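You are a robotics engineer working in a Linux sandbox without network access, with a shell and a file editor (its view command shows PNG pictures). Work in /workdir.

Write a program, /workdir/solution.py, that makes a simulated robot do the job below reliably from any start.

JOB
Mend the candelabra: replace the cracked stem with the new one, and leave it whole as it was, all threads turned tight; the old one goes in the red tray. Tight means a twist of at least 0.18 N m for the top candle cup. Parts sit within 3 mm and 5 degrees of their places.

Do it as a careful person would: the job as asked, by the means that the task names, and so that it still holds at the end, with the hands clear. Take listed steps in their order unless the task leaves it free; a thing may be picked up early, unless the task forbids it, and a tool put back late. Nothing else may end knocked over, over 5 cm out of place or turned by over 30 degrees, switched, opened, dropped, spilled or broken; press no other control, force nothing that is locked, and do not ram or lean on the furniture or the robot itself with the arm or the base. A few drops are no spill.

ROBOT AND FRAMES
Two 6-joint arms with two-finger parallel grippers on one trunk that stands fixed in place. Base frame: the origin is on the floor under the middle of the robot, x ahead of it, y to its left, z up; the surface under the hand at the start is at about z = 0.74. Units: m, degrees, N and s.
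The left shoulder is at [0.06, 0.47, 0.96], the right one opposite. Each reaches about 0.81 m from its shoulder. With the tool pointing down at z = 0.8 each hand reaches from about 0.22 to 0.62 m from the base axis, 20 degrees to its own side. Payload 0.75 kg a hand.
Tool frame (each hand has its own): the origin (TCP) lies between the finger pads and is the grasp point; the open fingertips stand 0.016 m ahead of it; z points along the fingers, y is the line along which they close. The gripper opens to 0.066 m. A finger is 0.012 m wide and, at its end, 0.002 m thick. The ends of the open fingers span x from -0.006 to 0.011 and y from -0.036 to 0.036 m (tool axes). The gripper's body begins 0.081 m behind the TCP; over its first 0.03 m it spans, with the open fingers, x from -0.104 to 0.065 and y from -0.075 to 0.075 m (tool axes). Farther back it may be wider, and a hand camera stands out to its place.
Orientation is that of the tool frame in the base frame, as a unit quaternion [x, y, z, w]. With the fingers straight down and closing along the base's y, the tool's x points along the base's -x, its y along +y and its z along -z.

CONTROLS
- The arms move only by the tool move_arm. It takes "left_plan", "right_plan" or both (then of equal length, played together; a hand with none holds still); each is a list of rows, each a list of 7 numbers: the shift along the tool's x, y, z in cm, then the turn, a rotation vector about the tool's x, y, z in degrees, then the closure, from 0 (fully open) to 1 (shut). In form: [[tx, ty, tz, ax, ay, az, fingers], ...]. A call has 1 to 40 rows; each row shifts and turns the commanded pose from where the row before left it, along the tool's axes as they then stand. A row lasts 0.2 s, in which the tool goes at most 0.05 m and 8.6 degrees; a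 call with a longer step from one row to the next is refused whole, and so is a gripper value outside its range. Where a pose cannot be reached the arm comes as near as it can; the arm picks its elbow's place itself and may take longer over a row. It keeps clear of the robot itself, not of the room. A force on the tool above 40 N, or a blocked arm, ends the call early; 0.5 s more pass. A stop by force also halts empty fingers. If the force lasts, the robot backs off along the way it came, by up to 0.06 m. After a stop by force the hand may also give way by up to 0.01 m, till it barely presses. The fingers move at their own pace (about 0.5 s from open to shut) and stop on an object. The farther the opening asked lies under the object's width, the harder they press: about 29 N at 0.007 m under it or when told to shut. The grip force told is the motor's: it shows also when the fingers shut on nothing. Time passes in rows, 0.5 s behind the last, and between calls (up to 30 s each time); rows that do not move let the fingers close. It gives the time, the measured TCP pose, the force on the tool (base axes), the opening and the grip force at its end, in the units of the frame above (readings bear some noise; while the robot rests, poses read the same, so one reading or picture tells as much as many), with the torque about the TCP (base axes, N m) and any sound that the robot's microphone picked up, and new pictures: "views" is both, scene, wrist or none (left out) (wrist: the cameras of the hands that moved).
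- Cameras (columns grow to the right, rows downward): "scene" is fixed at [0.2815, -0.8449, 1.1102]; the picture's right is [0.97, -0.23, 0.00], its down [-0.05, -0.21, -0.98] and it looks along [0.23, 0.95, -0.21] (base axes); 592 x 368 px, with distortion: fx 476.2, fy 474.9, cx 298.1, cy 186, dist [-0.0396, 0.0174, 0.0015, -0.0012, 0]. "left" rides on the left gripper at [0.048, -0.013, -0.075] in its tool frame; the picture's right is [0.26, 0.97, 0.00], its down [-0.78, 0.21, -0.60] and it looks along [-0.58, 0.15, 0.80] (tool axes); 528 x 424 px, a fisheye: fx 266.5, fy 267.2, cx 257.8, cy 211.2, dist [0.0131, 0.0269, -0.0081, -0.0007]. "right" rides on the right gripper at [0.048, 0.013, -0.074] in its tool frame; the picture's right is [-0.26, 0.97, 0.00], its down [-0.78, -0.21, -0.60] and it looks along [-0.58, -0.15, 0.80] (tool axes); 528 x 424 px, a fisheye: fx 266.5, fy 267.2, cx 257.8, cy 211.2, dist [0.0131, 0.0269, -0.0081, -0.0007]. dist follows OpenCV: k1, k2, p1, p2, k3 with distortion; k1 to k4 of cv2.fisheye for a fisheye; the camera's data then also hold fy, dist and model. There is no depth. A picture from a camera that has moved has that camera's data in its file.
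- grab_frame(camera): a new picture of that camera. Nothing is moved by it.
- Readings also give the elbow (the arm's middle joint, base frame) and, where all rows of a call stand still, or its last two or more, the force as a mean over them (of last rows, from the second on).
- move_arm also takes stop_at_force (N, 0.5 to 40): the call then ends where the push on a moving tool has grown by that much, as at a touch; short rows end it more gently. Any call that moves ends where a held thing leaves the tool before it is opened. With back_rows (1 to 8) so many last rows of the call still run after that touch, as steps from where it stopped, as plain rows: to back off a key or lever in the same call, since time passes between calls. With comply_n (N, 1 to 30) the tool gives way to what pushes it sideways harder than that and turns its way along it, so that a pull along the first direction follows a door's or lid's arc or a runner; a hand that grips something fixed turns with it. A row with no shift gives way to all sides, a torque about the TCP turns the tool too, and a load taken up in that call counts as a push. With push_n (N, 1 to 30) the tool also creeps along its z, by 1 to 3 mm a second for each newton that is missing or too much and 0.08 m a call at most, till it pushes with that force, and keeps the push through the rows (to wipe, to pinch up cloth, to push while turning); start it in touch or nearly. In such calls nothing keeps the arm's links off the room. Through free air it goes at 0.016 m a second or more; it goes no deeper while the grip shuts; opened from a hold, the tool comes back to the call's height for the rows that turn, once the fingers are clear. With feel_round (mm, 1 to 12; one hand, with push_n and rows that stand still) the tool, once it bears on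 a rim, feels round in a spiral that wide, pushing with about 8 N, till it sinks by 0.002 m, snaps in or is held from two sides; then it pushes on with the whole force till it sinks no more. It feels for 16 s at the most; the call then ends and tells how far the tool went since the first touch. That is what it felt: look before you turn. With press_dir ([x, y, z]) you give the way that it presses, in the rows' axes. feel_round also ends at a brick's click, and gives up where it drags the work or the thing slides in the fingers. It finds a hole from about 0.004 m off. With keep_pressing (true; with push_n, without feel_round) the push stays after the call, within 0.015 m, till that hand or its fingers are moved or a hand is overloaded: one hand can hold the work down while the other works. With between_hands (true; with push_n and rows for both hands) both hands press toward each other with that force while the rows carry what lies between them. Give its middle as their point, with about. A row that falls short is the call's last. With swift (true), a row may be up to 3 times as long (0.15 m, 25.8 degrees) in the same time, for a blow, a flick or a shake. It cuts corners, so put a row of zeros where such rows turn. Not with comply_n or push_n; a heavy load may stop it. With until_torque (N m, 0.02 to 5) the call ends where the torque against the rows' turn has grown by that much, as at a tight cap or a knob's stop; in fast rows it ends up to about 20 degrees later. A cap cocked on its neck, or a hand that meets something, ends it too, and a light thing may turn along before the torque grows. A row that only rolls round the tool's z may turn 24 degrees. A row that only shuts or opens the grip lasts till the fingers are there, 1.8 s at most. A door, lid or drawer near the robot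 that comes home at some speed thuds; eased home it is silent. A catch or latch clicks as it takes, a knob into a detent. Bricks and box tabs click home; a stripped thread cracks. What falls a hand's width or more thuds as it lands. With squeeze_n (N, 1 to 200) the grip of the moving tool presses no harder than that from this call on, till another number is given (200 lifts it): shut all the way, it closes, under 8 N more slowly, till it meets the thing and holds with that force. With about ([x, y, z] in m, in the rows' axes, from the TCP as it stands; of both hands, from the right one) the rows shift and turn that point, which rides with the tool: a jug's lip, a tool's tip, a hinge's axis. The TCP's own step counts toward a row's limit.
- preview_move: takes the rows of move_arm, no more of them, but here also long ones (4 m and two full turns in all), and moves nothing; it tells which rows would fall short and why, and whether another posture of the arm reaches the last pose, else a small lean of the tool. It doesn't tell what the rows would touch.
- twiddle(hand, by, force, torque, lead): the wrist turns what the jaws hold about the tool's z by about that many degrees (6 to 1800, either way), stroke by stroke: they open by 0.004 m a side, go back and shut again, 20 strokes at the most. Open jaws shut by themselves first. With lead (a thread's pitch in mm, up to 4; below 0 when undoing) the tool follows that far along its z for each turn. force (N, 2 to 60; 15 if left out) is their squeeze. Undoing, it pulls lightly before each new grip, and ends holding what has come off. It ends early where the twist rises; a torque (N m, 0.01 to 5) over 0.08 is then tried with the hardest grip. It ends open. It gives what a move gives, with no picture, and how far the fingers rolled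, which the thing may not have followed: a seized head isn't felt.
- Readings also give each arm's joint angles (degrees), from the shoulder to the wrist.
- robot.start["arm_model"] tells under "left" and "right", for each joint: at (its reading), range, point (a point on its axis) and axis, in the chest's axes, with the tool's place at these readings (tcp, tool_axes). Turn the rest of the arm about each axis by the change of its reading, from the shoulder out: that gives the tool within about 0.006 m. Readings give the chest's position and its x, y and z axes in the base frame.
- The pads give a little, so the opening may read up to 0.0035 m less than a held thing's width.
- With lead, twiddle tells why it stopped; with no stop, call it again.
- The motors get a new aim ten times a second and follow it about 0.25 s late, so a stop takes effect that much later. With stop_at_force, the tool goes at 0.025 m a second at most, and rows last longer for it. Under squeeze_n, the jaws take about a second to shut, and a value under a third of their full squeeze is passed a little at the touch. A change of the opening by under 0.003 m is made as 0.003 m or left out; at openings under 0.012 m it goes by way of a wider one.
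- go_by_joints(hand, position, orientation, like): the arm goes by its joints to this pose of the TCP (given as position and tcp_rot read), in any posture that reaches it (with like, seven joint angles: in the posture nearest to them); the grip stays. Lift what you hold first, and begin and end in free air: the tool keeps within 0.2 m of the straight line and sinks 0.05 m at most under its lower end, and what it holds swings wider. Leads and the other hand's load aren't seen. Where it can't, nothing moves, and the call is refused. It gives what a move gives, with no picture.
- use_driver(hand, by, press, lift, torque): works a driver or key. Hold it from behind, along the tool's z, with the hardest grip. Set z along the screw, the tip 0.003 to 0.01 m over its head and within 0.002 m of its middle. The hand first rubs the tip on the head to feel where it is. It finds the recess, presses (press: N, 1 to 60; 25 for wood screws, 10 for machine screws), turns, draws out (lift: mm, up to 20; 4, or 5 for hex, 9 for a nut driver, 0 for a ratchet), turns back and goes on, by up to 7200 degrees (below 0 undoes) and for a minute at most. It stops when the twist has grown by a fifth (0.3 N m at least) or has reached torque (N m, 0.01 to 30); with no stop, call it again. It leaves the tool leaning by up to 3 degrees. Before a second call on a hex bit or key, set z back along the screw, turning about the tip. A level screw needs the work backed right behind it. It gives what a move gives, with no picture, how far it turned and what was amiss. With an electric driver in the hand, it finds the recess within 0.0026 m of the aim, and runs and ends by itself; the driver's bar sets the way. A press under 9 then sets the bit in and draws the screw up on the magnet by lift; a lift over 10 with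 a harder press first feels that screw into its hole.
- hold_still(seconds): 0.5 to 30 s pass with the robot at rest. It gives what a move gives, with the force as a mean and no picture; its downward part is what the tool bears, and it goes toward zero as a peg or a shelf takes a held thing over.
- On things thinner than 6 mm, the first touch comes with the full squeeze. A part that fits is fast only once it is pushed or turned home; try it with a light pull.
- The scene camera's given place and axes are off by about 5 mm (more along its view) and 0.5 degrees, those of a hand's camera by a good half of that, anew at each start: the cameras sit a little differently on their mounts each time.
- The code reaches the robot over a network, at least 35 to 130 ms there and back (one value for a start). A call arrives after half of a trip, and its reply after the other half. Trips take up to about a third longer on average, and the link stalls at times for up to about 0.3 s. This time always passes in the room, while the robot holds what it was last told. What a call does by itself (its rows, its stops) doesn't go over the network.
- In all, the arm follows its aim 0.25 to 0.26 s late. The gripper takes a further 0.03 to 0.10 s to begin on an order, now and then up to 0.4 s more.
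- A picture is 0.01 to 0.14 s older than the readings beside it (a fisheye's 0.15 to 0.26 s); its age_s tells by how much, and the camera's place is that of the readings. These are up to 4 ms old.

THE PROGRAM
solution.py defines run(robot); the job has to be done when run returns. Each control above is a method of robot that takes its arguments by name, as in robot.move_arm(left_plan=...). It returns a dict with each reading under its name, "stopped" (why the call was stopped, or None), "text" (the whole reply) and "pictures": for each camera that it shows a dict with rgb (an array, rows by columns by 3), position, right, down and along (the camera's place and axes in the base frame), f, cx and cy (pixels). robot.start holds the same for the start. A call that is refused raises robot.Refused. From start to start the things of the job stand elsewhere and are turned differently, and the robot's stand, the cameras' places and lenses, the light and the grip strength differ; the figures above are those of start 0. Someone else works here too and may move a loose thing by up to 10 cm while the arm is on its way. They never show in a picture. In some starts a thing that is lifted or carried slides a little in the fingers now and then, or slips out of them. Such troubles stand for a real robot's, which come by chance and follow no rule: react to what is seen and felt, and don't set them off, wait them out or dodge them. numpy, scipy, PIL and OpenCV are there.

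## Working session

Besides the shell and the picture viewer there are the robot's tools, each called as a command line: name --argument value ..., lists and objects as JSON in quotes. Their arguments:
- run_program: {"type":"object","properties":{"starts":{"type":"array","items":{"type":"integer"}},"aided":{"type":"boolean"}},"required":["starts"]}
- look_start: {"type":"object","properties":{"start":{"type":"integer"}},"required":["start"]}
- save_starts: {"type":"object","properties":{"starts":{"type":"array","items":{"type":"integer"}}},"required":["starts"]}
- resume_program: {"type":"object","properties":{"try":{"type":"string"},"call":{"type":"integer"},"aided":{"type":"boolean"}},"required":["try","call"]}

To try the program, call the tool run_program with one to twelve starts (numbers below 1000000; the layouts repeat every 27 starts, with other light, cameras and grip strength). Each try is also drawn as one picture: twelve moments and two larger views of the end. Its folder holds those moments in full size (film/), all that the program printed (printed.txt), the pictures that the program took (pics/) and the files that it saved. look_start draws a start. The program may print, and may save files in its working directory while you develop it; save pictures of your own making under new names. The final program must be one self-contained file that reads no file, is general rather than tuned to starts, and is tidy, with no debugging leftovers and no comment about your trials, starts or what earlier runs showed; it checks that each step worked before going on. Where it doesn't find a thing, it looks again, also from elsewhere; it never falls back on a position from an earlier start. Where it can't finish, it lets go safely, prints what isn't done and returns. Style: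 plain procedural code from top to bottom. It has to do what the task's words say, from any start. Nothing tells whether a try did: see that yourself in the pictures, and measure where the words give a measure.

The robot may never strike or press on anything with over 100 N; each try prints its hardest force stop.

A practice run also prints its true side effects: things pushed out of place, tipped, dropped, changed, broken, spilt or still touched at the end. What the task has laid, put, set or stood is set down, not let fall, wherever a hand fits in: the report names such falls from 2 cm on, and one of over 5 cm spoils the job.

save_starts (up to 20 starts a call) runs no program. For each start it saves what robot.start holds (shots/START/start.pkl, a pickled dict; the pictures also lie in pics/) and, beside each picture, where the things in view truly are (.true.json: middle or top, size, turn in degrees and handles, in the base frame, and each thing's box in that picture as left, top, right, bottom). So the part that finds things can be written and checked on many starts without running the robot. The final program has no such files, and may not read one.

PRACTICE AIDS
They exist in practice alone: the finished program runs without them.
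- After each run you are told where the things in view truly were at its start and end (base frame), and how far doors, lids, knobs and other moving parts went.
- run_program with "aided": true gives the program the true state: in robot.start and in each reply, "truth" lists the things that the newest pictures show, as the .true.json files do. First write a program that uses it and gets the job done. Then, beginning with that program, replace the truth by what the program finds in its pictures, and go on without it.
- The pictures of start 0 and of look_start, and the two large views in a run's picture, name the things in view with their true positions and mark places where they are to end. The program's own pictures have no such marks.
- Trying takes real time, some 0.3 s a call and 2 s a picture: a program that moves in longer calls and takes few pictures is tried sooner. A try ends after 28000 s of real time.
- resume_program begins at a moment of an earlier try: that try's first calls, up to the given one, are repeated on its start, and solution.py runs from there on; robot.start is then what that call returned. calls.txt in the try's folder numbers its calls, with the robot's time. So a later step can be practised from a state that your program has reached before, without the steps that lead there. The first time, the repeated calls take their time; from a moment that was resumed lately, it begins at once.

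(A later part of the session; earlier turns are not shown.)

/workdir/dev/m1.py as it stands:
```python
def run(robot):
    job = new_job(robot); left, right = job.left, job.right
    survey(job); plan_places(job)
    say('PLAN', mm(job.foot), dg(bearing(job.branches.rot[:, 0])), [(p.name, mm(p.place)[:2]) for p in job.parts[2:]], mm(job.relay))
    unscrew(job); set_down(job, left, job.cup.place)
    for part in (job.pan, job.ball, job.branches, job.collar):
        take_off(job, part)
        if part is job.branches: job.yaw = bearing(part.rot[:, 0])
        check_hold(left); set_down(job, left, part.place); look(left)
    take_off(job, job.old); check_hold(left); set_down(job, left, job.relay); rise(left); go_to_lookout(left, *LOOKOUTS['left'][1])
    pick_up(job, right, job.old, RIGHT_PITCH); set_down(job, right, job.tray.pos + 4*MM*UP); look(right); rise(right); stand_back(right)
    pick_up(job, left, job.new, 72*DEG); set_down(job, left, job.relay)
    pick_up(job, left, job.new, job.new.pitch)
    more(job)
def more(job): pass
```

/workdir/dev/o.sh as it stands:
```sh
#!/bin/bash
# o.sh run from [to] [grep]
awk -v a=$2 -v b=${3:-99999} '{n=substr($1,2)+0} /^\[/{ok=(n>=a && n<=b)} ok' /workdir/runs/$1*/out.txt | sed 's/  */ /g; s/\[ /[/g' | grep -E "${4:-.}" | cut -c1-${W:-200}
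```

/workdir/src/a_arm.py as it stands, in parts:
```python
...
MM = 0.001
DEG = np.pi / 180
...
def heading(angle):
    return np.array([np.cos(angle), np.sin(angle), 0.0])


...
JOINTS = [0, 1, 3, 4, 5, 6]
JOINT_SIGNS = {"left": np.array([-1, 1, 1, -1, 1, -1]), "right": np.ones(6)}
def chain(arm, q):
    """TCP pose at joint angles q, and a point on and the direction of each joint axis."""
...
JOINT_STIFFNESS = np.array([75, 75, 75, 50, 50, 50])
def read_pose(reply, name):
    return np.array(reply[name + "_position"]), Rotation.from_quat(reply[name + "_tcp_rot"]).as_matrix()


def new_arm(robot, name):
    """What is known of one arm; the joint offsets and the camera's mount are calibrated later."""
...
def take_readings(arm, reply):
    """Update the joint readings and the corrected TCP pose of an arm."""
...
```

```bash
cd /workdir && ls runs | tail -1; dev/o.sh 014 15 | grep -vE "brass9|blue1 .*sc 0.[0-3]|red1" | head -70
```

```text
014_start29
[15 28s] mv r 13 [339.4 -96.6 931.8] err [0.6 0.9 1.8] q [7. -28. 3.] F [0.4 -0.6 -0.1] gap 66.1
[17 32s] mv r 12 [386.4 -34.4 998.2] err [-0.3 -1. -1.8] q [7. 52. 2.] F [-2.5 -2.8 -1.5] gap 66.1
[19 35s] mv r 8 [411.7 -282.3 1057.1] err [-1.4 -0.1 -2.9] q [8. 60. 2.] F [-0.9 -0.2 -1.4] gap 66.1
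[20 39s] mv l 10 [327.6 164.9 930.8] err [-0.5 -1.1 0.8] q [-3. -32. -1.] F [-0. 0.6 -0.4] gap 66.1
[22 43s] mv l 12 [381.8 104.6 998.6] err [0.7 -1.5 -1.4] q [-3. 46. -2.] F [0.9 -1.1 0.5] gap 66.1
[23 43s] calib (np.float64(0.918859208676441), array([0.442, 0.04 , 0.739])) [array([-1.03, 0.24, -0.13, 2.82, 1.88, 1.56]), array([3. , 0.8 , -0.42, -7.24, 0.46, -2.48])]
[23 43s] calib (np.float64(0.9190600522193212), array([0.442, 0.04 , 0.739])) [array([-1.03, 0.25, -0.11, 2.83, 1.84, 1.56]), array([3. , 0.8 , -0.42, -7.24, 0.46, -2.48])]
[23 43s] fit#43 l blue1 [475.3 288.4 741.9] tilt [0. 0.] yaw 0 sc 0.57 sup 0.91 n 53
[23 43s] fit#44 l blue1 [476.3 287.3 736.4] tilt [-0. -0.] yaw -0 sc 0.58 sup 0.94 n 48
[23 43s] fit#45 l blue1 [481.1 291.4 734.8] tilt [-0. 0.] yaw 1 sc 0.69 sup 1.00 n 41
[23 43s] fit#52 l blue1 [469.7 292.4 745.2] tilt [0. -0.] yaw 0 sc 0.51 sup 0.41 n 49
[23 43s] fit#54 l blue1 [453.7 286.9 754.9] tilt [0. 0.] yaw -0 sc 0.40 sup 0.54 n 44
[23 43s] fit#57 r blue1 [553.3 588.9 736.5] tilt [0. 0.] yaw -0 sc 0.48 sup 0.66 n 23
[23 43s] PLAN [442.2 40.1 738.9] 165.0 [('collar', array([525., 135.])), ('arm piece', array([350., 290.])), ('ball', array([595., 175.])), ('drip pan', array([620., 335.])), ('candle cup', array([385
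[24 58s] mv l 27 [440.3 46.2 994.9] err [2.6 1.1 -5.1] q [-2. 98. 156.] F [4.6 -5.1 1.7] gap 66.1
[25 59s] mv l 1 [439.1 45. 986.7] err [1.3 -0. -11.9] q [-2. 96. 156.] F [8.7 -8.2 2.3] gap 66.1
[26 59s] fit#73 l brass3 [443.8 38.7 916.2] tilt [-1.1 1. ] yaw 1 sc 0.82 sup 0.72 n 111
[27 61s] mv l 2 [441. 41.7 978.8] err [-0.4 0.3 1.8] q [-3. 96. 156.] F [-5.4 7.4 -2.1] gap 66.1
[28 63s] mv l 5 [443.4 37.7 938.8] err [-0.1 -1.3 -3.4] q [-3. 95. 156.] F [5.1 -5.1 1.5] gap 66.1
[29 63s] fit#74 l brass3 [444.6 38.9 917. ] tilt [1.7 -0.5] yaw 3 sc 0.73 sup 0.91 n 165
[30 64s] mv l 1 [443.6 37.8 939.9] err [-0.9 -1.2 -2.1] q [-3. 95. 156.] F [4.9 -5.2 0.2] gap 66.1
[31 65s] mv l 1 [443.6 38.6 934.8] err [-1.3 -0.1 -7.2] q [-3. 94. 156.] F [6.9 -8.4 0.8] gap 66.1
[32 66s] mv l 1 [443.4 39.6 943.3] err [-0.4 -0.4 1.3] q [-3. 95. 156.] F [0. -0.6 -0.3] gap 66.1
[33 67s] gap l 0 -> 28.3 [443.1 39.3 942.4]
[34 71s] roll -158.42 lag -0.69 [443.8 39.7 942.7] F [-5.7 6.5 -2.4] Tz -0.01 gap 27.7
[35 72s] gap l 44.5 -> 44.8 [443.8 39.6 940.7]
[36 75s] roll 155.65 lag 0.25 [444.9 39.1 943. ] F [4.9 -5.3 0.5] Tz 0.02 gap 44.8
[37 75s] TRUTH foot 449 38 833 y-13 t0; collar 449 38 840 y-13 t0; piece 449 38 870 y-13 t0; ball 449 38 887 y-13 t0; pan 449 38 909 y-13 t0; cup 449 38 934 y-64 t0; stem 449 38 800 y-13 t0
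[37 75s] fit#75 l brass3 [445.3 39.3 914.9] tilt [1.7 -0.6] yaw 3 sc 0.69 sup 0.87 n 165
[38 76s] mv l 1 [446.1 38.3 943.1] err [0.1 -0.6 3.2] q [-3. 96. 156.] F [3.6 -3.9 0.8] gap 44.8
[39 78s] mv l 1 [446.9 37.7 940.3] err [0.2 0. 0.4] q [-3. 95. 156.] F [5.4 -5.1 1.4] gap 44.8
[40 79s] mv l 1 [445.6 39. 947.7] err [-0.4 0.8 7.7] q [-3. 95. 156.] F [-6.4 5.8 -1.8] gap 44.8
[41 80s] gap l 0 -> 28.0 [445.6 38.8 948. ]
[42 83s] roll -158.53 lag -0.57 [444.5 35.1 946.7] F [7.7 -8.1 7.6] Tz 0.01 gap 27.7
[43 84s] gap l 44.5 -> 44.8 [444.8 38.8 947.1]
[44 87s] roll 155.61 lag 0.28 [445.7 38.6 939.6] F [-0.2 0.6 -0.7] Tz -0.04 gap 44.8
[45 87s] TRUTH foot 450 35 833 y-10 t0; collar 450 35 840 y-10 t0; piece 450 35 870 y-9 t0; ball 450 35 887 y-9 t0; pan 450 35 909 y-9 t0; cup 450 35 935 y-107 t0; stem 450 35 800 y-10 t0
[45 87s] fit#76 l brass3 [445.6 36.5 920.3] tilt [1.5 -0.2] yaw 3 sc 0.73 sup 0.97 n 168
[46 89s] mv l 1 [446.7 37.7 942.9] err [0.6 1. -2.3] q [-3. 95. 156.] F [4.2 -4.5 1.2] gap 44.8
[47 90s] mv l 1 [445.2 39.5 939. ] err [-0.7 2.9 -6.3] q [-3. 95. 156.] F [1.3 -2.1 -0.1] gap 44.8
[48 91s] mv l 1 [446.9 37.3 945.5] err [0.7 0.9 0.2] q [-3. 94. 156.] F [4.6 -5.8 0.9] gap 44.8
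[49 92s] gap l 0 -> 28.0 [444.1 37.2 944.4]
[50 95s] roll -158.38 lag -0.73 [444.3 35.1 943.9] F [-0.9 0.5 -0.4] Tz 0.03 gap 27.4
[51 96s] gap l 44.5 -> 44.5 [445.1 35.9 948.2]
[52 100s] roll 155.71 lag 0.18 [445. 36.8 946.4] F [-3.2 2.7 -0.8] Tz 0.05 gap 44.5
[53 100s] TRUTH foot 450 35 833 y-9 t0; collar 450 35 840 y-9 t0; piece 450 35 870 y-8 t0; ball 449 35 887 y-8 t0; pan 449 35 909 y-8 t0; cup 450 35 936 y-150 t0; stem 450 35 800 y-9 t0
[53 100s] fit#77 l brass3 [445.2 36.4 923.6] tilt [1.7 -0.3] yaw 3 sc 0.74 sup 0.94 n 166
[54 101s] mv l 1 [445.9 35.5 945.2] err [-0.5 0.4 -3.4] q [-3. 95. 156.] F [5.4 -6.6 1.3] gap 44.5
[55 102s] mv l 1 [444.8 36.7 941.5] err [-0.7 0.1 -7.1] q [-3. 94. 156.] F [8. -9.3 1.7] gap 44.5
[56 103s] mv l 1 [444.2 37.1 943.9] err [-0.3 -0.6 -4.5] q [-3. 95. 156.] F [8.2 -8.8 2. ] gap 44.5
[57 104s] gap l 0 -> 28.3 [443.7 36.6 944.3]
[58 108s] roll -158.34 lag -0.77 [443.9 38.4 945. ] F [2.4 -2.7 -0.5] Tz -0.03 gap 28.3
[59 108s] gap l 44.5 -> 44.2 [443.4 38.1 945.3]
[60 112s] roll 155.83 lag 0.06 [444.2 37.5 944.6] F [8.1 -8.6 1.1] Tz -0.02 gap 44.2
[61 112s] TRUTH foot 449 37 833 y-4 t0; collar 449 37 840 y-4 t0; piece 449 37 870 y-4 t0; ball 449 37 887 y-4 t0; pan 449 37 909 y-4 t0; cup 449 37 937 y166 t0; stem 449 37 800 y-4 t0
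[61 112s] fit#78 l brass3 [444.7 38. 919.9] tilt [1.8 -0.3] yaw 3 sc 0.74 sup 0.92 n 165
[62 113s] gap l 0 -> 27.7 [444.4 38.2 944. ]
[63 116s] roll -158.53 lag -0.58 [443. 38.8 946.4] F [-6. 6.9 -12.1] Tz -0.01 gap 27.7
[64 118s] gap l 44.5 -> 44.5 [443.7 37.4 946.9]
[65 121s] roll 155.79 lag 0.1 [443.7 37.8 943.3] F [8. -8.7 1.3] Tz -0.02 gap 44.5
[66 121s] TRUTH foot 450 34 833 y0 t0; collar 450 34 840 y0 t0; piece 450 34 870 y1 t0; ball 450 34 887 y1 t0; pan 450 34 909 y1 t0; cup 450 34 938 y116 t0; stem 450 34 800 y0 t0
[66 121s] fit#79 l brass3 [446.2 35.7 923.8] tilt [1.5 -0.3] yaw 3 sc 0.74 sup 0.94 n 173
[67 122s] mv l 1 [445.7 36.7 956.5] err [0.3 -0.2 7.7] q [-3. 95. 156.] F [4.9 -4.4 1.4] gap 44.5
[68 123s] mv l 1 [446.3 35.6 953.3] err [-0.8 0.9 4.5] q [-3. 96. 156.] F [-3.9 4.1 -1.5] gap 44.5
[69 124s] mv l 1 [447.2 34.8 948.3] err [-0.6 0.5 -0.6] q [-3. 95. 156.] F [5.5 -6.9 1.6] gap 44.5
[70 125s] gap l 0 -> 27.7 [447. 35.1 947.6]
[71 129s] roll -158.35 lag -0.76 [445.5 31. 948.8] F [9. -10. 3.] Tz -0.03 gap 27.4
[72 130s] gap l 44.5 -> 44.5 [445.6 34.1 953.4]
[73 133s] roll 155.49 lag 0.4 [445.8 34.1 956.9] F [-2.4 3.5 0.3] Tz -0.03 gap 44.5
[74 133s] TRUTH foot 451 30 833 y6 t0; collar 451 30 840 y6 t0; piece 451 30 870 y6 t0; ball 451 30 887 y6 t0; pan 451 30 909 y5 t0; cup 451 30 939 y72 t0; stem 451 30 800 y6 t0
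```

```bash
cd /workdir && cat > dev/t3.py <<'E'
import pickle, sys, glob
exec(open('src/a_arm.py').read())
np.set_printoptions(suppress=True, precision=2, linewidth=200)
L=pickle.load(open(glob.glob('/workdir/runs/%s*/log.pkl'%sys.argv[1])[0],'rb'))
arm=new_arm(Record(start=L[0][2]),'left')
for i in range(int(sys.argv[2]),int(sys.argv[3])+1):
    n,k,r=L[i]
    if 'left_plan' not in k: continue
    take_readings(arm,r); q=np.array(r['left_joint angles'])[JOINTS]*JOINT_SIGNS['left']
    tcp,R,pts,ax=chain(arm,arm.q); tau=np.cross(ax,tcp-pts)@arm.force+ax@arm.torque
    o=heading(arm.q[0]); d=read_pose(r,'left')[0]-chain(arm,q*DEG)[0]
    print(i,len(k['left_plan']),'q',q[[0,1,2,4]],'aim',r['aim'][[0,1,2,4]]/DEG,'est',(arm.q-tau/JOINT_STIFFNESS)[[0,1,2,4]]/DEG,'z %.1f'%(r['left_position'][2]*1000),'p-fk %.1f %.1f'%(d@o/MM,d[2]/MM))
E
python3 dev/t3.py 014 24 53 | sed 's/  */ /g; s/\[ /[/g'; grep '!!' runs/014*/out.txt | cut -c1-250 | head
```

```text
24 29 q [-47.2 47.2 28.1 97.6] aim [-47.41 46.33 28.75 97.18] est [-47.21 47.75 29.11 99.12] z 997.7 p-fk 0.1 -0.5
25 3 q [-47.4 47.2 29.8 96.4] aim [-47.46 45.9 29.65 96.61] est [-47.78 47.87 31.52 99.15] z 989.4 p-fk -0.3 0.0
27 4 q [-47.4 48. 29.8 95.5] aim [-47.43 47.88 29.55 95.51] est [-47.79 47.32 28.44 93.5 ] z 981.6 p-fk 0.1 -0.1
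28 7 q [-47.4 52.5 28.9 94.8] aim [-47.4 51.56 29.31 94.71] est [-47.6 53.2 30.03 96.38] z 941.3 p-fk 0.0 0.1
30 3 q [-47.4 52.5 28.7 95. ] aim [-47.3 51.49 29.25 94.7 ] est [-47.45 52.6 29.48 96.51] z 942.5 p-fk 0.2 0.3
31 3 q [-47.3 52.5 29.6 94.4] aim [-47.24 51.47 29.16 94.7 ] est [-47.1 52.96 31.01 96.75] z 937.3 p-fk -0.1 -0.2
32 3 q [-47.3 51.9 29.1 95.1] aim [-47.2 50.98 29.63 94.7 ] est [-47.09 51.74 29.04 95.12] z 945.8 p-fk -0.0 -0.4
33 1 q [-47.3 52.5 28.1 95.8] aim [-47.2 50.98 29.63 94.7 ] est [-47.31 52. 27.63 95.45] z 944.9 p-fk -0.2 -0.4
34 14 q [-47.2 52.1 28.9 95.2] aim [-47.2 50.98 29.63 94.7 ] est [-47.25 51.05 27.45 93.38] z 945.2 p-fk 0.0 0.0
35 1 q [-47.2 52.2 29.1 95. ] aim [-47.2 50.98 29.63 94.7 ] est [-47.13 51.66 29.13 95.66] z 943.2 p-fk -0.1 0.1
36 14 q [-47.2 52.3 28.5 95.1] aim [-47.2 50.98 29.63 94.7 ] est [-47.24 52.49 29.39 96.68] z 945.6 p-fk -0.2 0.3
38 3 q [-47.2 52.9 27.3 95.6] aim [-47.1 51.63 28.87 94.7 ] est [-47.21 53.25 28.03 96.75] z 945.7 p-fk -0.0 0.1
39 3 q [-47.2 53.2 27.3 95.3] aim [-47.12 51.82 28.5 94.7 ] est [-47.44 53.84 28.41 96.93] z 942.9 p-fk 0.0 0.3
40 3 q [-47.2 52.1 28. 95.4] aim [-47.13 51.64 29.06 94.7 ] est [-46.76 51.24 26.62 93.46] z 950.3 p-fk 0.1 0.3
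41 1 q [-47.2 52.1 27.8 95.5] aim [-47.13 51.64 29.06 94.7 ] est [-47.11 52.08 27.18 94.17] z 950.6 p-fk 0.1 -0.4
42 14 q [-47.4 51.9 28.6 94.3] aim [-47.13 51.64 29.06 94.7 ] est [-47.6 55.22 31.55 96.81] z 949.4 p-fk -0.1 0.3
43 1 q [-47.2 51.8 28.6 95.1] aim [-47.13 51.64 29.06 94.7 ] est [-47.11 52.32 28.82 95.07] z 949.7 p-fk 0.1 -0.2
44 14 q [-47.1 52.6 28.5 94.9] aim [-47.13 51.64 29.06 94.7 ] est [-47.2 52.31 28.26 94.75] z 942.2 p-fk 0.2 -0.1
46 3 q [-47.1 52.5 28. 94.9] aim [-47.22 51.52 28.81 94.7 ] est [-47.16 53.14 28.99 96.29] z 945.5 p-fk 0.0 -0.6
47 3 q [-47.1 52.5 28.8 94.9] aim [-47.29 51.42 28.84 94.7 ] est [-46.92 52.48 29.07 95.46] z 941.5 p-fk -0.2 -0.2
48 3 q [-47.2 52. 28.5 94.4] aim [-47.34 51.39 28.5 94.7 ] est [-46.93 52.49 29.57 96.09] z 948.1 p-fk -0.1 -0.5
49 1 q [-47.3 52.4 28.1 95.2] aim [-47.34 51.39 28.5 94.7 ] est [-47.19 51.77 27.65 94.9 ] z 947.0 p-fk -0.0 0.5
50 14 q [-47.5 52.6 27.8 94.9] aim [-47.34 51.39 28.5 94.7 ] est [-47.41 52.5 27.72 94.88] z 946.5 p-fk -0.1 0.4
51 1 q [-47.4 52.6 27. 95.5] aim [-47.34 51.39 28.5 94.7 ] est [-47.48 51.81 26.45 95.14] z 950.9 p-fk -0.1 0.6
52 14 q [-47.3 52.5 27.4 95.5] aim [-47.34 51.39 28.5 94.7 ] est [-47.11 52.2 26.79 94.6 ] z 949.0 p-fk 0.3 -0.1
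```

```bash
cd /workdir
dev/o.sh 014 88 | sed 's/ q \[[^]]*\]//; s/collar [^;]*; //; s/; stem .*//' | cut -c1-150
```

```text
[88 155s] mv l 3 [445.4 31.1 947.7] err [-2.3 2.2 -8.6] F [6.5 -7.8 0.7] gap 25.8
[89 156s] mv l 2 [442.8 33.8 953.4] err [-2.3 2.3 -5.3] F [6.4 -7.7 0.4] gap 25.8
[90 158s] mv l 2 [441.6 35.6 1007.5] err [-1.2 1.8 7.5] F [1.8 -3. 1. ] gap 25.8
[91 163s] mv l 23 [378.2 386.1 998.8] err [-6.3 0.9 -1.2] F [1.9 -0.1 -1.5] gap 25.8
[92 166s] mv l 9 [379.1 383.6 831.5] err [-5.4 -1.5 2.8] F [0. 0.6 -0.5] gap 25.8
[93 166s] TRUTH cup 387 382 831 y-130 t1
[93 166s] fit#82 l brass3 [379.1 382.9 814.2] tilt [-0.6 1.4] yaw -168 sc 0.57 sup 0.89 n 140
[93 166s] HOLD [-1.2 -0.5 17.2] pitch 94.5 side 0.6
[94 168s] mv l 5 [378.5 384.4 768.1] err [-6.8 -1. 0.8] F [0.1 0.6 -1.2] gap 25.8
[95 170s] mv l 5 [378.3 384.2 758.6] err [-7. -1.2 3.4] F [-4. 0.3 6. ] gap 25.8
[96 171s] gap l 44.5 -> 44.8 [379.9 383.7 758.6]
[97 173s] mv l 4 [378.2 381.7 803.2] err [-5.2 -1.1 -0.3] F [0.1 0.9 -0.9] gap 44.8
[98 175s] mv l 6 [374.9 384.7 997.8] err [-3.3 3. -2.2] F [-0.8 -0.3 -0.9] gap 65.8
[99 178s] mv l 10 [428.5 55.8 998.7] err [-0.6 1. -1.3] F [2.1 -1.7 0.6] gap 65.8
[100 180s] mv l 2 [429.4 57.2 975.9] err [0.3 2.4 -2.3] F [3. -1.5 0.4] gap 65.8
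[101 180s] TRUTH cup 386 383 758 y-130 t0
[101 180s] fit#83 l brass1 [442.8 31.2 905.7] tilt [1.2 -0.5] yaw 8 sc 0.85 sup 0.97 n 109
[102 181s] mv l 3 [434.7 42.1 959.5] err [-0.1 1.7 0.3] F [-1.2 0.6 0.8] gap 65.8
[103 183s] mv l 5 [442.4 33.1 925.2] err [0.6 0.8 -0.7] F [0.9 -1. -0.4] gap 65.8
[104 183s] fit#84 l brass1 [443.6 30.5 904.2] tilt [0.3 0.2] yaw 8 sc 0.85 sup 0.83 n 159
[105 184s] mv l 1 [442.9 31.7 923.1] err [0.1 1.6 -0.7] F [-1.4 1. -1. ] gap 65.8
[106 186s] gap l 0 -> 54.9 [442.8 31.7 923.2]
[107 188s] mv l 6 [443.7 31.5 951.7] err [0.9 -0.3 -7.2] F [4. -5.7 -1.1] gap 54.9
[108 188s] TRUTH pan 451 27 937 y9 t0
[108 188s] fit#85 l brass1 [444.2 30.7 933.3] tilt [1. -0.4] yaw 9 sc 0.81 sup 0.91 n 147
[108 188s] HOLD [4.7 -0.1 17.9] pitch 71.6 side 0.5
[109 190s] mv l 2 [443.2 31.6 994.9] err [-0.5 0.1 -5.1] F [2.3 -2.4 -0.9] gap 54.9
[110 193s] mv l 11 [620.5 337.4 993.4] err [1.6 2. -6.6] F [6.4 -0.9 0.7] gap 54.9
[111 196s] mv l 9 [616.1 334.3 827.7] err [-2.7 -1.1 -0.8] F [0.7 -1.2 -0.6] gap 54.9
[112 196s] TRUTH pan 625 333 815 y44 t1
[112 196s] fit#86 l brass1 [616.9 333.8 809.6] tilt [0.7 0.6] yaw 44 sc 0.91 sup 0.95 n 147
[112 196s] HOLD [4.9 -0.2 17.4] pitch 71.2 side 0.4
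[113 198s] mv l 4 [615.9 327.5 768.6] err [-3.2 -8. 0.5] F [0.1 0.2 -1.6] gap 54.9
[114 200s] mv l 6 [618.9 329. 758.8] err [-0.2 -6.5 2.8] F [2.2 -3.1 -1. ] gap 54.9
[115 201s] gap l 70.5 -> 65.8 [619.6 331.7 758.9]
[116 202s] mv l 4 [605.2 335.2 803.2] err [-0.3 0. 1.7] F [0. -0.1 -0.1] gap 66.1
[117 202s] TRUTH pan 628 327 746 y44 t0; tub 567 544 777 y-89 t0
[118 205s] mv l 6 [604.9 336.3 1001.4] err [-0.3 1.1 1.4] F [0.7 -1. -0.6] gap 66.1
[119 208s] mv l 10 [430.7 53.5 1002.6] err [0.2 0.3 2.6] F [0.2 -0.5 0.4] gap 66.1
[120 209s] mv l 3 [432.3 53.2 953.9] err [1.8 0. 4.3] F [0.9 -2.4 0.7] gap 66.1
[121 209s] fit#87 l white1 [442.7 31.3 873.1] tilt [-0.1 -0. ] yaw 1 sc 0.68 sup 0.88 n 75
[122 211s] mv l 3 [437.3 39.8 931.4] err [1.3 0.8 1.4] F [-1.2 0.5 -1.6] gap 66.1
[123 213s] mv l 5 [444. 31.6 896.3] err [0.9 0.7 -0.4] F [-1.9 1.6 -0.9] gap 66.1
[124 213s] fit#88 l white1 [442.8 31. 872.2] tilt [0.1 -0. ] yaw 1 sc 0.55 sup 0.94 n 117
[125 214s] mv l 1 [444.3 30.4 895.1] err [0.6 0.9 0. ] F [0.7 -0.7 -0.5] gap 66.1
[126 216s] gap l 0 -> 38.9 [444.4 30.3 895.3]
[127 219s] mv l 12 [444.8 30.8 961.2] err [0.4 0.5 -1.9] F [-1.7 1.8 -1.9] gap 38.9
[128 219s] TRUTH ball 451 28 953 y9 t0
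[128 219s] fit#89 l white1 [443.6 31.4 938.2] tilt [1.2 -0.1] yaw 1 sc 0.54 sup 0.87 n 120
[128 219s] HOLD [8.1 -0.5 21.5] pitch 71.5 side 0.8
[129 220s] mv l 2 [445.2 31.5 998.9] err [0.5 0.7 -1.1] F [-3.6 3.8 -2.5] gap 38.9
[130 223s] mv l 6 [597. 176.1 1005. ] err [1. 1. 5.] F [-0.5 0.5 -0.7] gap 38.9
[131 226s] mv l 9 [595.5 173.1 833.4] err [-0.5 -1.9 0.4] F [-0.1 -0.1 -0.4] gap 38.9
[132 226s] TRUTH ball 602 171 826 y29 t1
[132 226s] fit#90 l white1 [594.7 172.9 810.3] tilt [0.2 1.6] yaw 22 sc 0.52 sup 0.88 n 121
[132 226s] HOLD [7.9 -0.5 21.6] pitch 71.9 side 1.3
[133 228s] mv l 5 [594.9 175.2 771.9] err [-1.1 0.2 -1.1] F [-0.4 0.8 -1.4] gap 38.9
[134 229s] mv l 4 [596.2 174.5 764.3] err [0.3 -0.5 3.3] F [-5.9 2.9 0.4] gap 38.9
[135 230s] gap l 55.8 -> 55.7 [598.2 174. 764.6]
[136 232s] mv l 4 [586.8 179.9 808.2] err [0.8 -0.8 0.8] F [1.9 -1.4 -0.5] gap 55.7
[137 232s] TRUTH ball 603 173 756 y29 t0
[138 234s] mv l 6 [588.2 179.6 1002.6] err [1.4 -0.3 2.6] F [3.9 -2.5 1.7] gap 65.8
[139 236s] mv l 6 [444.8 39.5 1002.8] err [0.2 -0.3 2.8] F [-1.6 2.2 -0.7] gap 65.8
[140 238s] mv l 4 [446.4 40.5 924.9] err [1.8 0.6 -1. ] F [-0.2 -0.4 0.7] gap 65.8
[141 238s] fit#91 l brass17 [443.9 54.5 845.1] tilt [0.3 -0.4] yaw 170 sc 0.29 sup 0.26 n 275
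```

```bash
cd /workdir && wc -l src/* && cat src/a_arm.py
```

```text
  269 src/a_arm.py
  371 src/b_vision.py
  219 src/c_survey.py
  169 src/d_handle.py
 1028 total
from types import SimpleNamespace as Record

import cv2
import numpy as np
from scipy.optimize import least_squares
from scipy.spatial import ConvexHull
from scipy.spatial.transform import Rotation


class GiveUp(Exception):
    """A step cannot be finished."""


# ---------------------------------------------------------------- geometry

UP = np.array([0.0, 0.0, 1.0])
FLAT = np.array([1.0, 1.0, 0.0])
UPRIGHT = np.eye(3)
MM = 0.001
DEG = np.pi / 180


def norm(v):
    return np.linalg.norm(v, axis=-1)


def unit(v):
    return v / (norm(v)[..., None] + 1e-12)


def rot_x(a):
    return np.array([[1, 0, 0], [0, np.cos(a), -np.sin(a)], [0, np.sin(a), np.cos(a)]])


def rot_y(a):
    return np.array([[np.cos(a), 0, np.sin(a)], [0, 1, 0], [-np.sin(a), 0, np.cos(a)]])


def rot_z(a):
    return np.array([[np.cos(a), -np.sin(a), 0], [np.sin(a), np.cos(a), 0], [0, 0, 1]])


def turned(vector):
    return Rotation.from_rotvec(vector).as_matrix()


def turn_of(rot):
    return Rotation.from_matrix(rot).as_rotvec()


def heading(angle):
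    return np.array([np.cos(angle), np.sin(angle), 0.0])


def bearing(v):
    return np.arctan2(v[1], v[0])


def wrapped(angle, period=2 * np.pi):
    return (angle + period / 2) % period - period / 2


def at_height(pos, z):
    return np.array([pos[0], pos[1], z])


# ---------------------------------------------------------------- kinematics

UPPER_ARM = np.array([0.0596, 0.0, 0.30])
FOREARM = 0.30
HAND = 0.1997
WRIST_REACH = 0.599
JOINTS = [0, 1, 3, 4, 5, 6]
JOINT_SIGNS = {"left": np.array([-1, 1, 1, -1, 1, -1]), "right": np.ones(6)}


def chain(arm, q):
    """TCP pose at joint angles q, and a point on and the direction of each joint axis."""
    upper = rot_z(q[0]) @ rot_y(q[1])
    elbow = arm.shoulder + upper @ UPPER_ARM
    fore = upper @ rot_y(q[2] - np.pi / 2) @ rot_x(q[3])
    wrist = elbow + FOREARM * fore[:, 0]
    hand = fore @ rot_y(q[4]) @ rot_x(q[5])
    points = np.array([arm.shoulder, arm.shoulder, elbow, wrist, wrist, wrist])
    axes = np.array([UP, upper[:, 1], upper[:, 1], fore[:, 0], fore[:, 1], hand[:, 0]])
    return wrist + HAND * hand[:, 0], hand @ rot_y(np.pi / 2), points, axes


def joints_near(arm, pos, rot, seed, damping=0.008, rounds=3):
    """Joint angles near the seed for a TCP pose, by damped least squares."""
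    q = seed.copy()
    weight = np.array([1, 1, 1, 0.12, 0.12, 0.12])
    for _ in range(rounds):
        tcp, axes_now, points, axes = chain(arm, q)
        slope = np.hstack([np.cross(axes, tcp - points), axes]) * weight
        miss = np.r_[pos - tcp, turn_of(rot @ axes_now.T)] * weight
        q += np.linalg.solve(slope @ slope.T + damping ** 2 * np.eye(6), slope @ miss + damping ** 2 * (seed - q))
    return q


def stretch(arm, pos, rot):
    """Distance from shoulder to wrist that a TCP pose needs."""
    return norm(pos - HAND * rot[:, 2] - arm.shoulder)


def joints_for(arm, pos, rot):
    """Elbow-up joint angles for a TCP pose."""
    wrist = pos - HAND * rot[:, 2] - arm.shoulder
    span, upper, bend = norm(wrist), norm(UPPER_ARM), np.arctan2(UPPER_ARM[0], UPPER_ARM[2])
    at_shoulder = np.arccos(np.clip((upper ** 2 + span ** 2 - FOREARM ** 2) / (2 * upper * span), -1, 1))
    at_elbow = np.arccos(np.clip((upper ** 2 + FOREARM ** 2 - span ** 2) / (2 * upper * FOREARM), -1, 1))
    shoulder = np.pi / 2 - bend - np.arcsin(wrist[2] / span) - at_shoulder
    elbow = np.pi + bend - at_elbow
    rest = (rot_z(bearing(wrist)) @ rot_y(shoulder + elbow - np.pi / 2)).T @ rot @ rot_y(-np.pi / 2)
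    usual = 0.4 * arm.posture[3]
    twist = usual + wrapped(np.arctan2(rest[1, 0], -rest[2, 0]) - usual, np.pi)
    rest = rot_x(twist).T @ rest
    return np.array([bearing(wrist), shoulder, elbow, twist,
                     np.arctan2(-rest[2, 0], rest[0, 0]), np.arctan2(-rest[1, 2], rest[1, 1])])


def facing(arm, pos, pitch, roll=0.0):
    """Tool axes that point away from the shoulder and pitch below level."""
    return rot_z(bearing(pos - arm.shoulder)) @ rot_y(np.pi / 2 + pitch) @ rot_z(roll)


def pose_for(arm, place, rot, point=np.zeros(3)):
    """The TCP pose that puts a point of the tool frame at a place, leaning the tool if the reach demands it."""
    sideways = np.cross(unit((place - arm.shoulder) * FLAT), UP)
    for lean in np.arange(0, 45, 0.2) * DEG:
        leant = turned(lean * sideways) @ rot
        if stretch(arm, place - leant @ point, leant) <= WRIST_REACH:
            return place - leant @ point, leant
    raise GiveUp("a place is out of the %s arm's reach" % arm.name)


# ---------------------------------------------------------------- moving

OPENING = 0.066
JOINT_STIFFNESS = np.array([75, 75, 75, 50, 50, 50])


def read_pose(reply, name):
    return np.array(reply[name + "_position"]), Rotation.from_quat(reply[name + "_tcp_rot"]).as_matrix()


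def new_arm(robot, name):
    """What is known of one arm; the joint offsets and the camera's mount are calibrated later."""
    start, picture = robot.start, robot.start["pictures"][name]
    pos, rot = read_pose(start, name)
    camera = Rotation.from_matrix(np.column_stack([picture[k] for k in ("right", "down", "along")])).as_matrix()
    arm = Record(robot=robot, name=name, offset=np.zeros(6), trim=np.zeros((2, 6)), closure=0.0, held=None, load=0.0,
                 shoulder=np.add(start["arm_model"][name]["point"][1], start["chest position"]),
                 eye=rot.T @ (picture["position"] - pos), eye_rot=rot.T @ camera)
    take_readings(arm, start)
    arm.aim, arm.posture = arm.q.copy(), arm.q.copy()
    return arm


def take_readings(arm, reply):
    """Update the joint readings and the corrected TCP pose of an arm."""
    coarse = np.array(reply[arm.name + "_joint angles"])[JOINTS] * JOINT_SIGNS[arm.name] * DEG
    arm.q = joints_near(arm, *read_pose(reply, arm.name), coarse, damping=0.15, rounds=1)
    arm.pos, arm.rot = chain(arm, arm.q + arm.offset)[:2]
    arm.gap = reply[arm.name + "_finger_gap"]
    arm.force = np.array(reply.get(arm.name + "_mean force", reply[arm.name + "_force"]))
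    arm.torque = np.array(reply[arm.name + "_torque"])


def rows_between(arm, before, aim):
    """Rows of move_arm that take the commanded pose from one set of joint aims to the next."""
    (pos, rot), (new_pos, new_rot) = chain(arm, before)[:2], chain(arm, aim)[:2]
    shift, turn = 100 * rot.T @ (new_pos - pos), turn_of(rot.T @ new_rot) / DEG
    only_rolls = np.array_equal(before[:5], aim[:5])
    if norm(shift) > 4.9 or norm(turn) > (23.5 if only_rolls else 8.5):
        return rows_between(arm, before, (before + aim) / 2) + rows_between(arm, (before + aim) / 2, aim)
    return [np.r_[shift, turn, arm.closure].round(5).tolist()]


def send(arm, aims, **options):
    """Play joint aims with move_arm. Tells why the move was stopped, if it was."""
    rows = [row for before, aim in zip([arm.aim, *aims], aims) for row in rows_between(arm, before, aim)]
    arm.aim = aims[-1]
    for first in range(0, len(rows), 40):
        reply = arm.robot.move_arm(**{arm.name + "_plan": rows[first:first + 40]}, **options)
        take_readings(arm, reply)
        if reply["stopped"]:
            arm.aim, arm.posture = arm.q.copy(), arm.q + arm.offset
            return reply["stopped"]
    return None


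def friction_lead(arm, q, way):
    """How far each joint's aim must be ahead to move it the given way (+1, -1, or 0 to rest)."""
    tcp, _, points, axes = chain(arm, q)
    elbow, wrist, tip = (np.array([points[2], points[3], tcp]) - arm.shoulder) @ heading(q[0])
    lever = 0.75 * wrist + 0.25 * tip
    band = np.array([0.17, 0.3 + 0.9 * (lever + 0.3 * elbow), 0.2 + 0.8 * (lever - elbow), 0.1, 0.1, 0.1]) * DEG
    sag = np.cross(axes, tcp - points) @ UP * arm.load / JOINT_STIFFNESS
    return sag + way * band + (1 + way) / 2 * arm.trim[0] + (1 - way) / 2 * arm.trim[1]


def follow(arm, path, learn=True, **options):
    """Follow true joint angles from path[0] on, leading each joint by its friction, then let the joints rest."""
    aims, way = [], np.zeros(6)
    moves = np.ptp(path, axis=0) > 0.04 * DEG
    for before, q in zip(path, path[1:]):
        way = np.sign(q - before) * moves
        aims.append(q - arm.offset + friction_lead(arm, q, way))
    aims += [aims[-1], path[-1] - arm.offset + friction_lead(arm, path[-1], 0 * way)]
    if min(path[0][4], path[-1][4]) < 10 * DEG and max(path[0][4], path[-1][4]) > -10 * DEG and len(path) > 3:
        aims += aims[-1:] * 4  # the hand sways for a while after the wrist has passed through straight
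    arm.posture = path[-1]
    stopped = send(arm, aims, **options)
    if learn and not stopped:
        miss = np.clip(path[-1] - posture_now(arm), -0.6 * DEG, 0.6 * DEG)
        arm.trim = np.clip(arm.trim + miss * moves * (0.35 + 0.25 * np.array([way, -way])), -1.5 * DEG, 1.5 * DEG)
    return stopped


def posture_now(arm):
    return joints_near(arm, arm.pos, arm.rot, arm.posture)


def glide(arm, pos, rot=None, step=0.035, **options):
    """Move the TCP to a pose, at most step far in each row."""
    first = posture_now(arm)
    start, start_rot = arm.pos, chain(arm, arm.posture)[1]
    sweep = wrapped(bearing(pos - arm.shoulder) - bearing(start - arm.shoulder))
    rot = rot_z(sweep) @ start_rot if rot is None else rot
    turn = norm(turn_of(rot @ start_rot.T))
    last = joints_for(arm, pos, rot)
    if turn < 5 * DEG and max(abs(first[4]), abs(last[4])) < 45 * DEG and abs(first[3]) < 25 * DEG:
        last = joints_near(arm, pos, rot, np.r_[last[:3], first[3], last[4], first[5]])
    count = int(max(norm(pos - start) / step, turn / (6 * DEG), abs(last - first).max() / (7 * DEG))) + 1
    path = [first]
    for part in np.arange(1, count + 1) / count:
        seed = first + part * (last - first)
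        between = (1 - part) * (start - arm.shoulder) + part * rot_z(-sweep) @ (pos - arm.shoulder)
        axes = rot_z(part * sweep) @ start_rot
        axes = turned(part * turn_of(rot @ (rot_z(sweep) @ start_rot).T)) @ axes if turn < 5 * DEG else chain(arm, seed)[1]
        path.append(joints_near(arm, arm.shoulder + rot_z(part * sweep) @ between, axes, seed))
    return follow(arm, path, **options)


def nudge(arm, shift, **options):
    """Shift the TCP a little with the three big joints alone."""
    first = posture_now(arm)
    tcp, _, points, axes = chain(arm, first)
    slope = np.cross(axes, tcp - points)[:3]
    change = np.linalg.solve(slope @ slope.T + 1e-4 * np.eye(3), slope @ shift)
    first[3:] = arm.posture[3:]
    return follow(arm, [first, first + np.r_[change, 0, 0, 0]], **options)


def settle(arm, pos, within, height_within=2 * MM, tries=5):
    """Nudge the TCP until it reads close enough to pos."""
    for _ in range(tries):
        miss = pos - arm.pos
        if norm(miss * FLAT) < within and abs(miss[2]) < height_within:
            return
        nudge(arm, miss)


def set_gap(arm, gap, **options):
    arm.closure = float(np.clip(1 - gap / OPENING, 0, 1))
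    send(arm, [arm.aim], **options)
```

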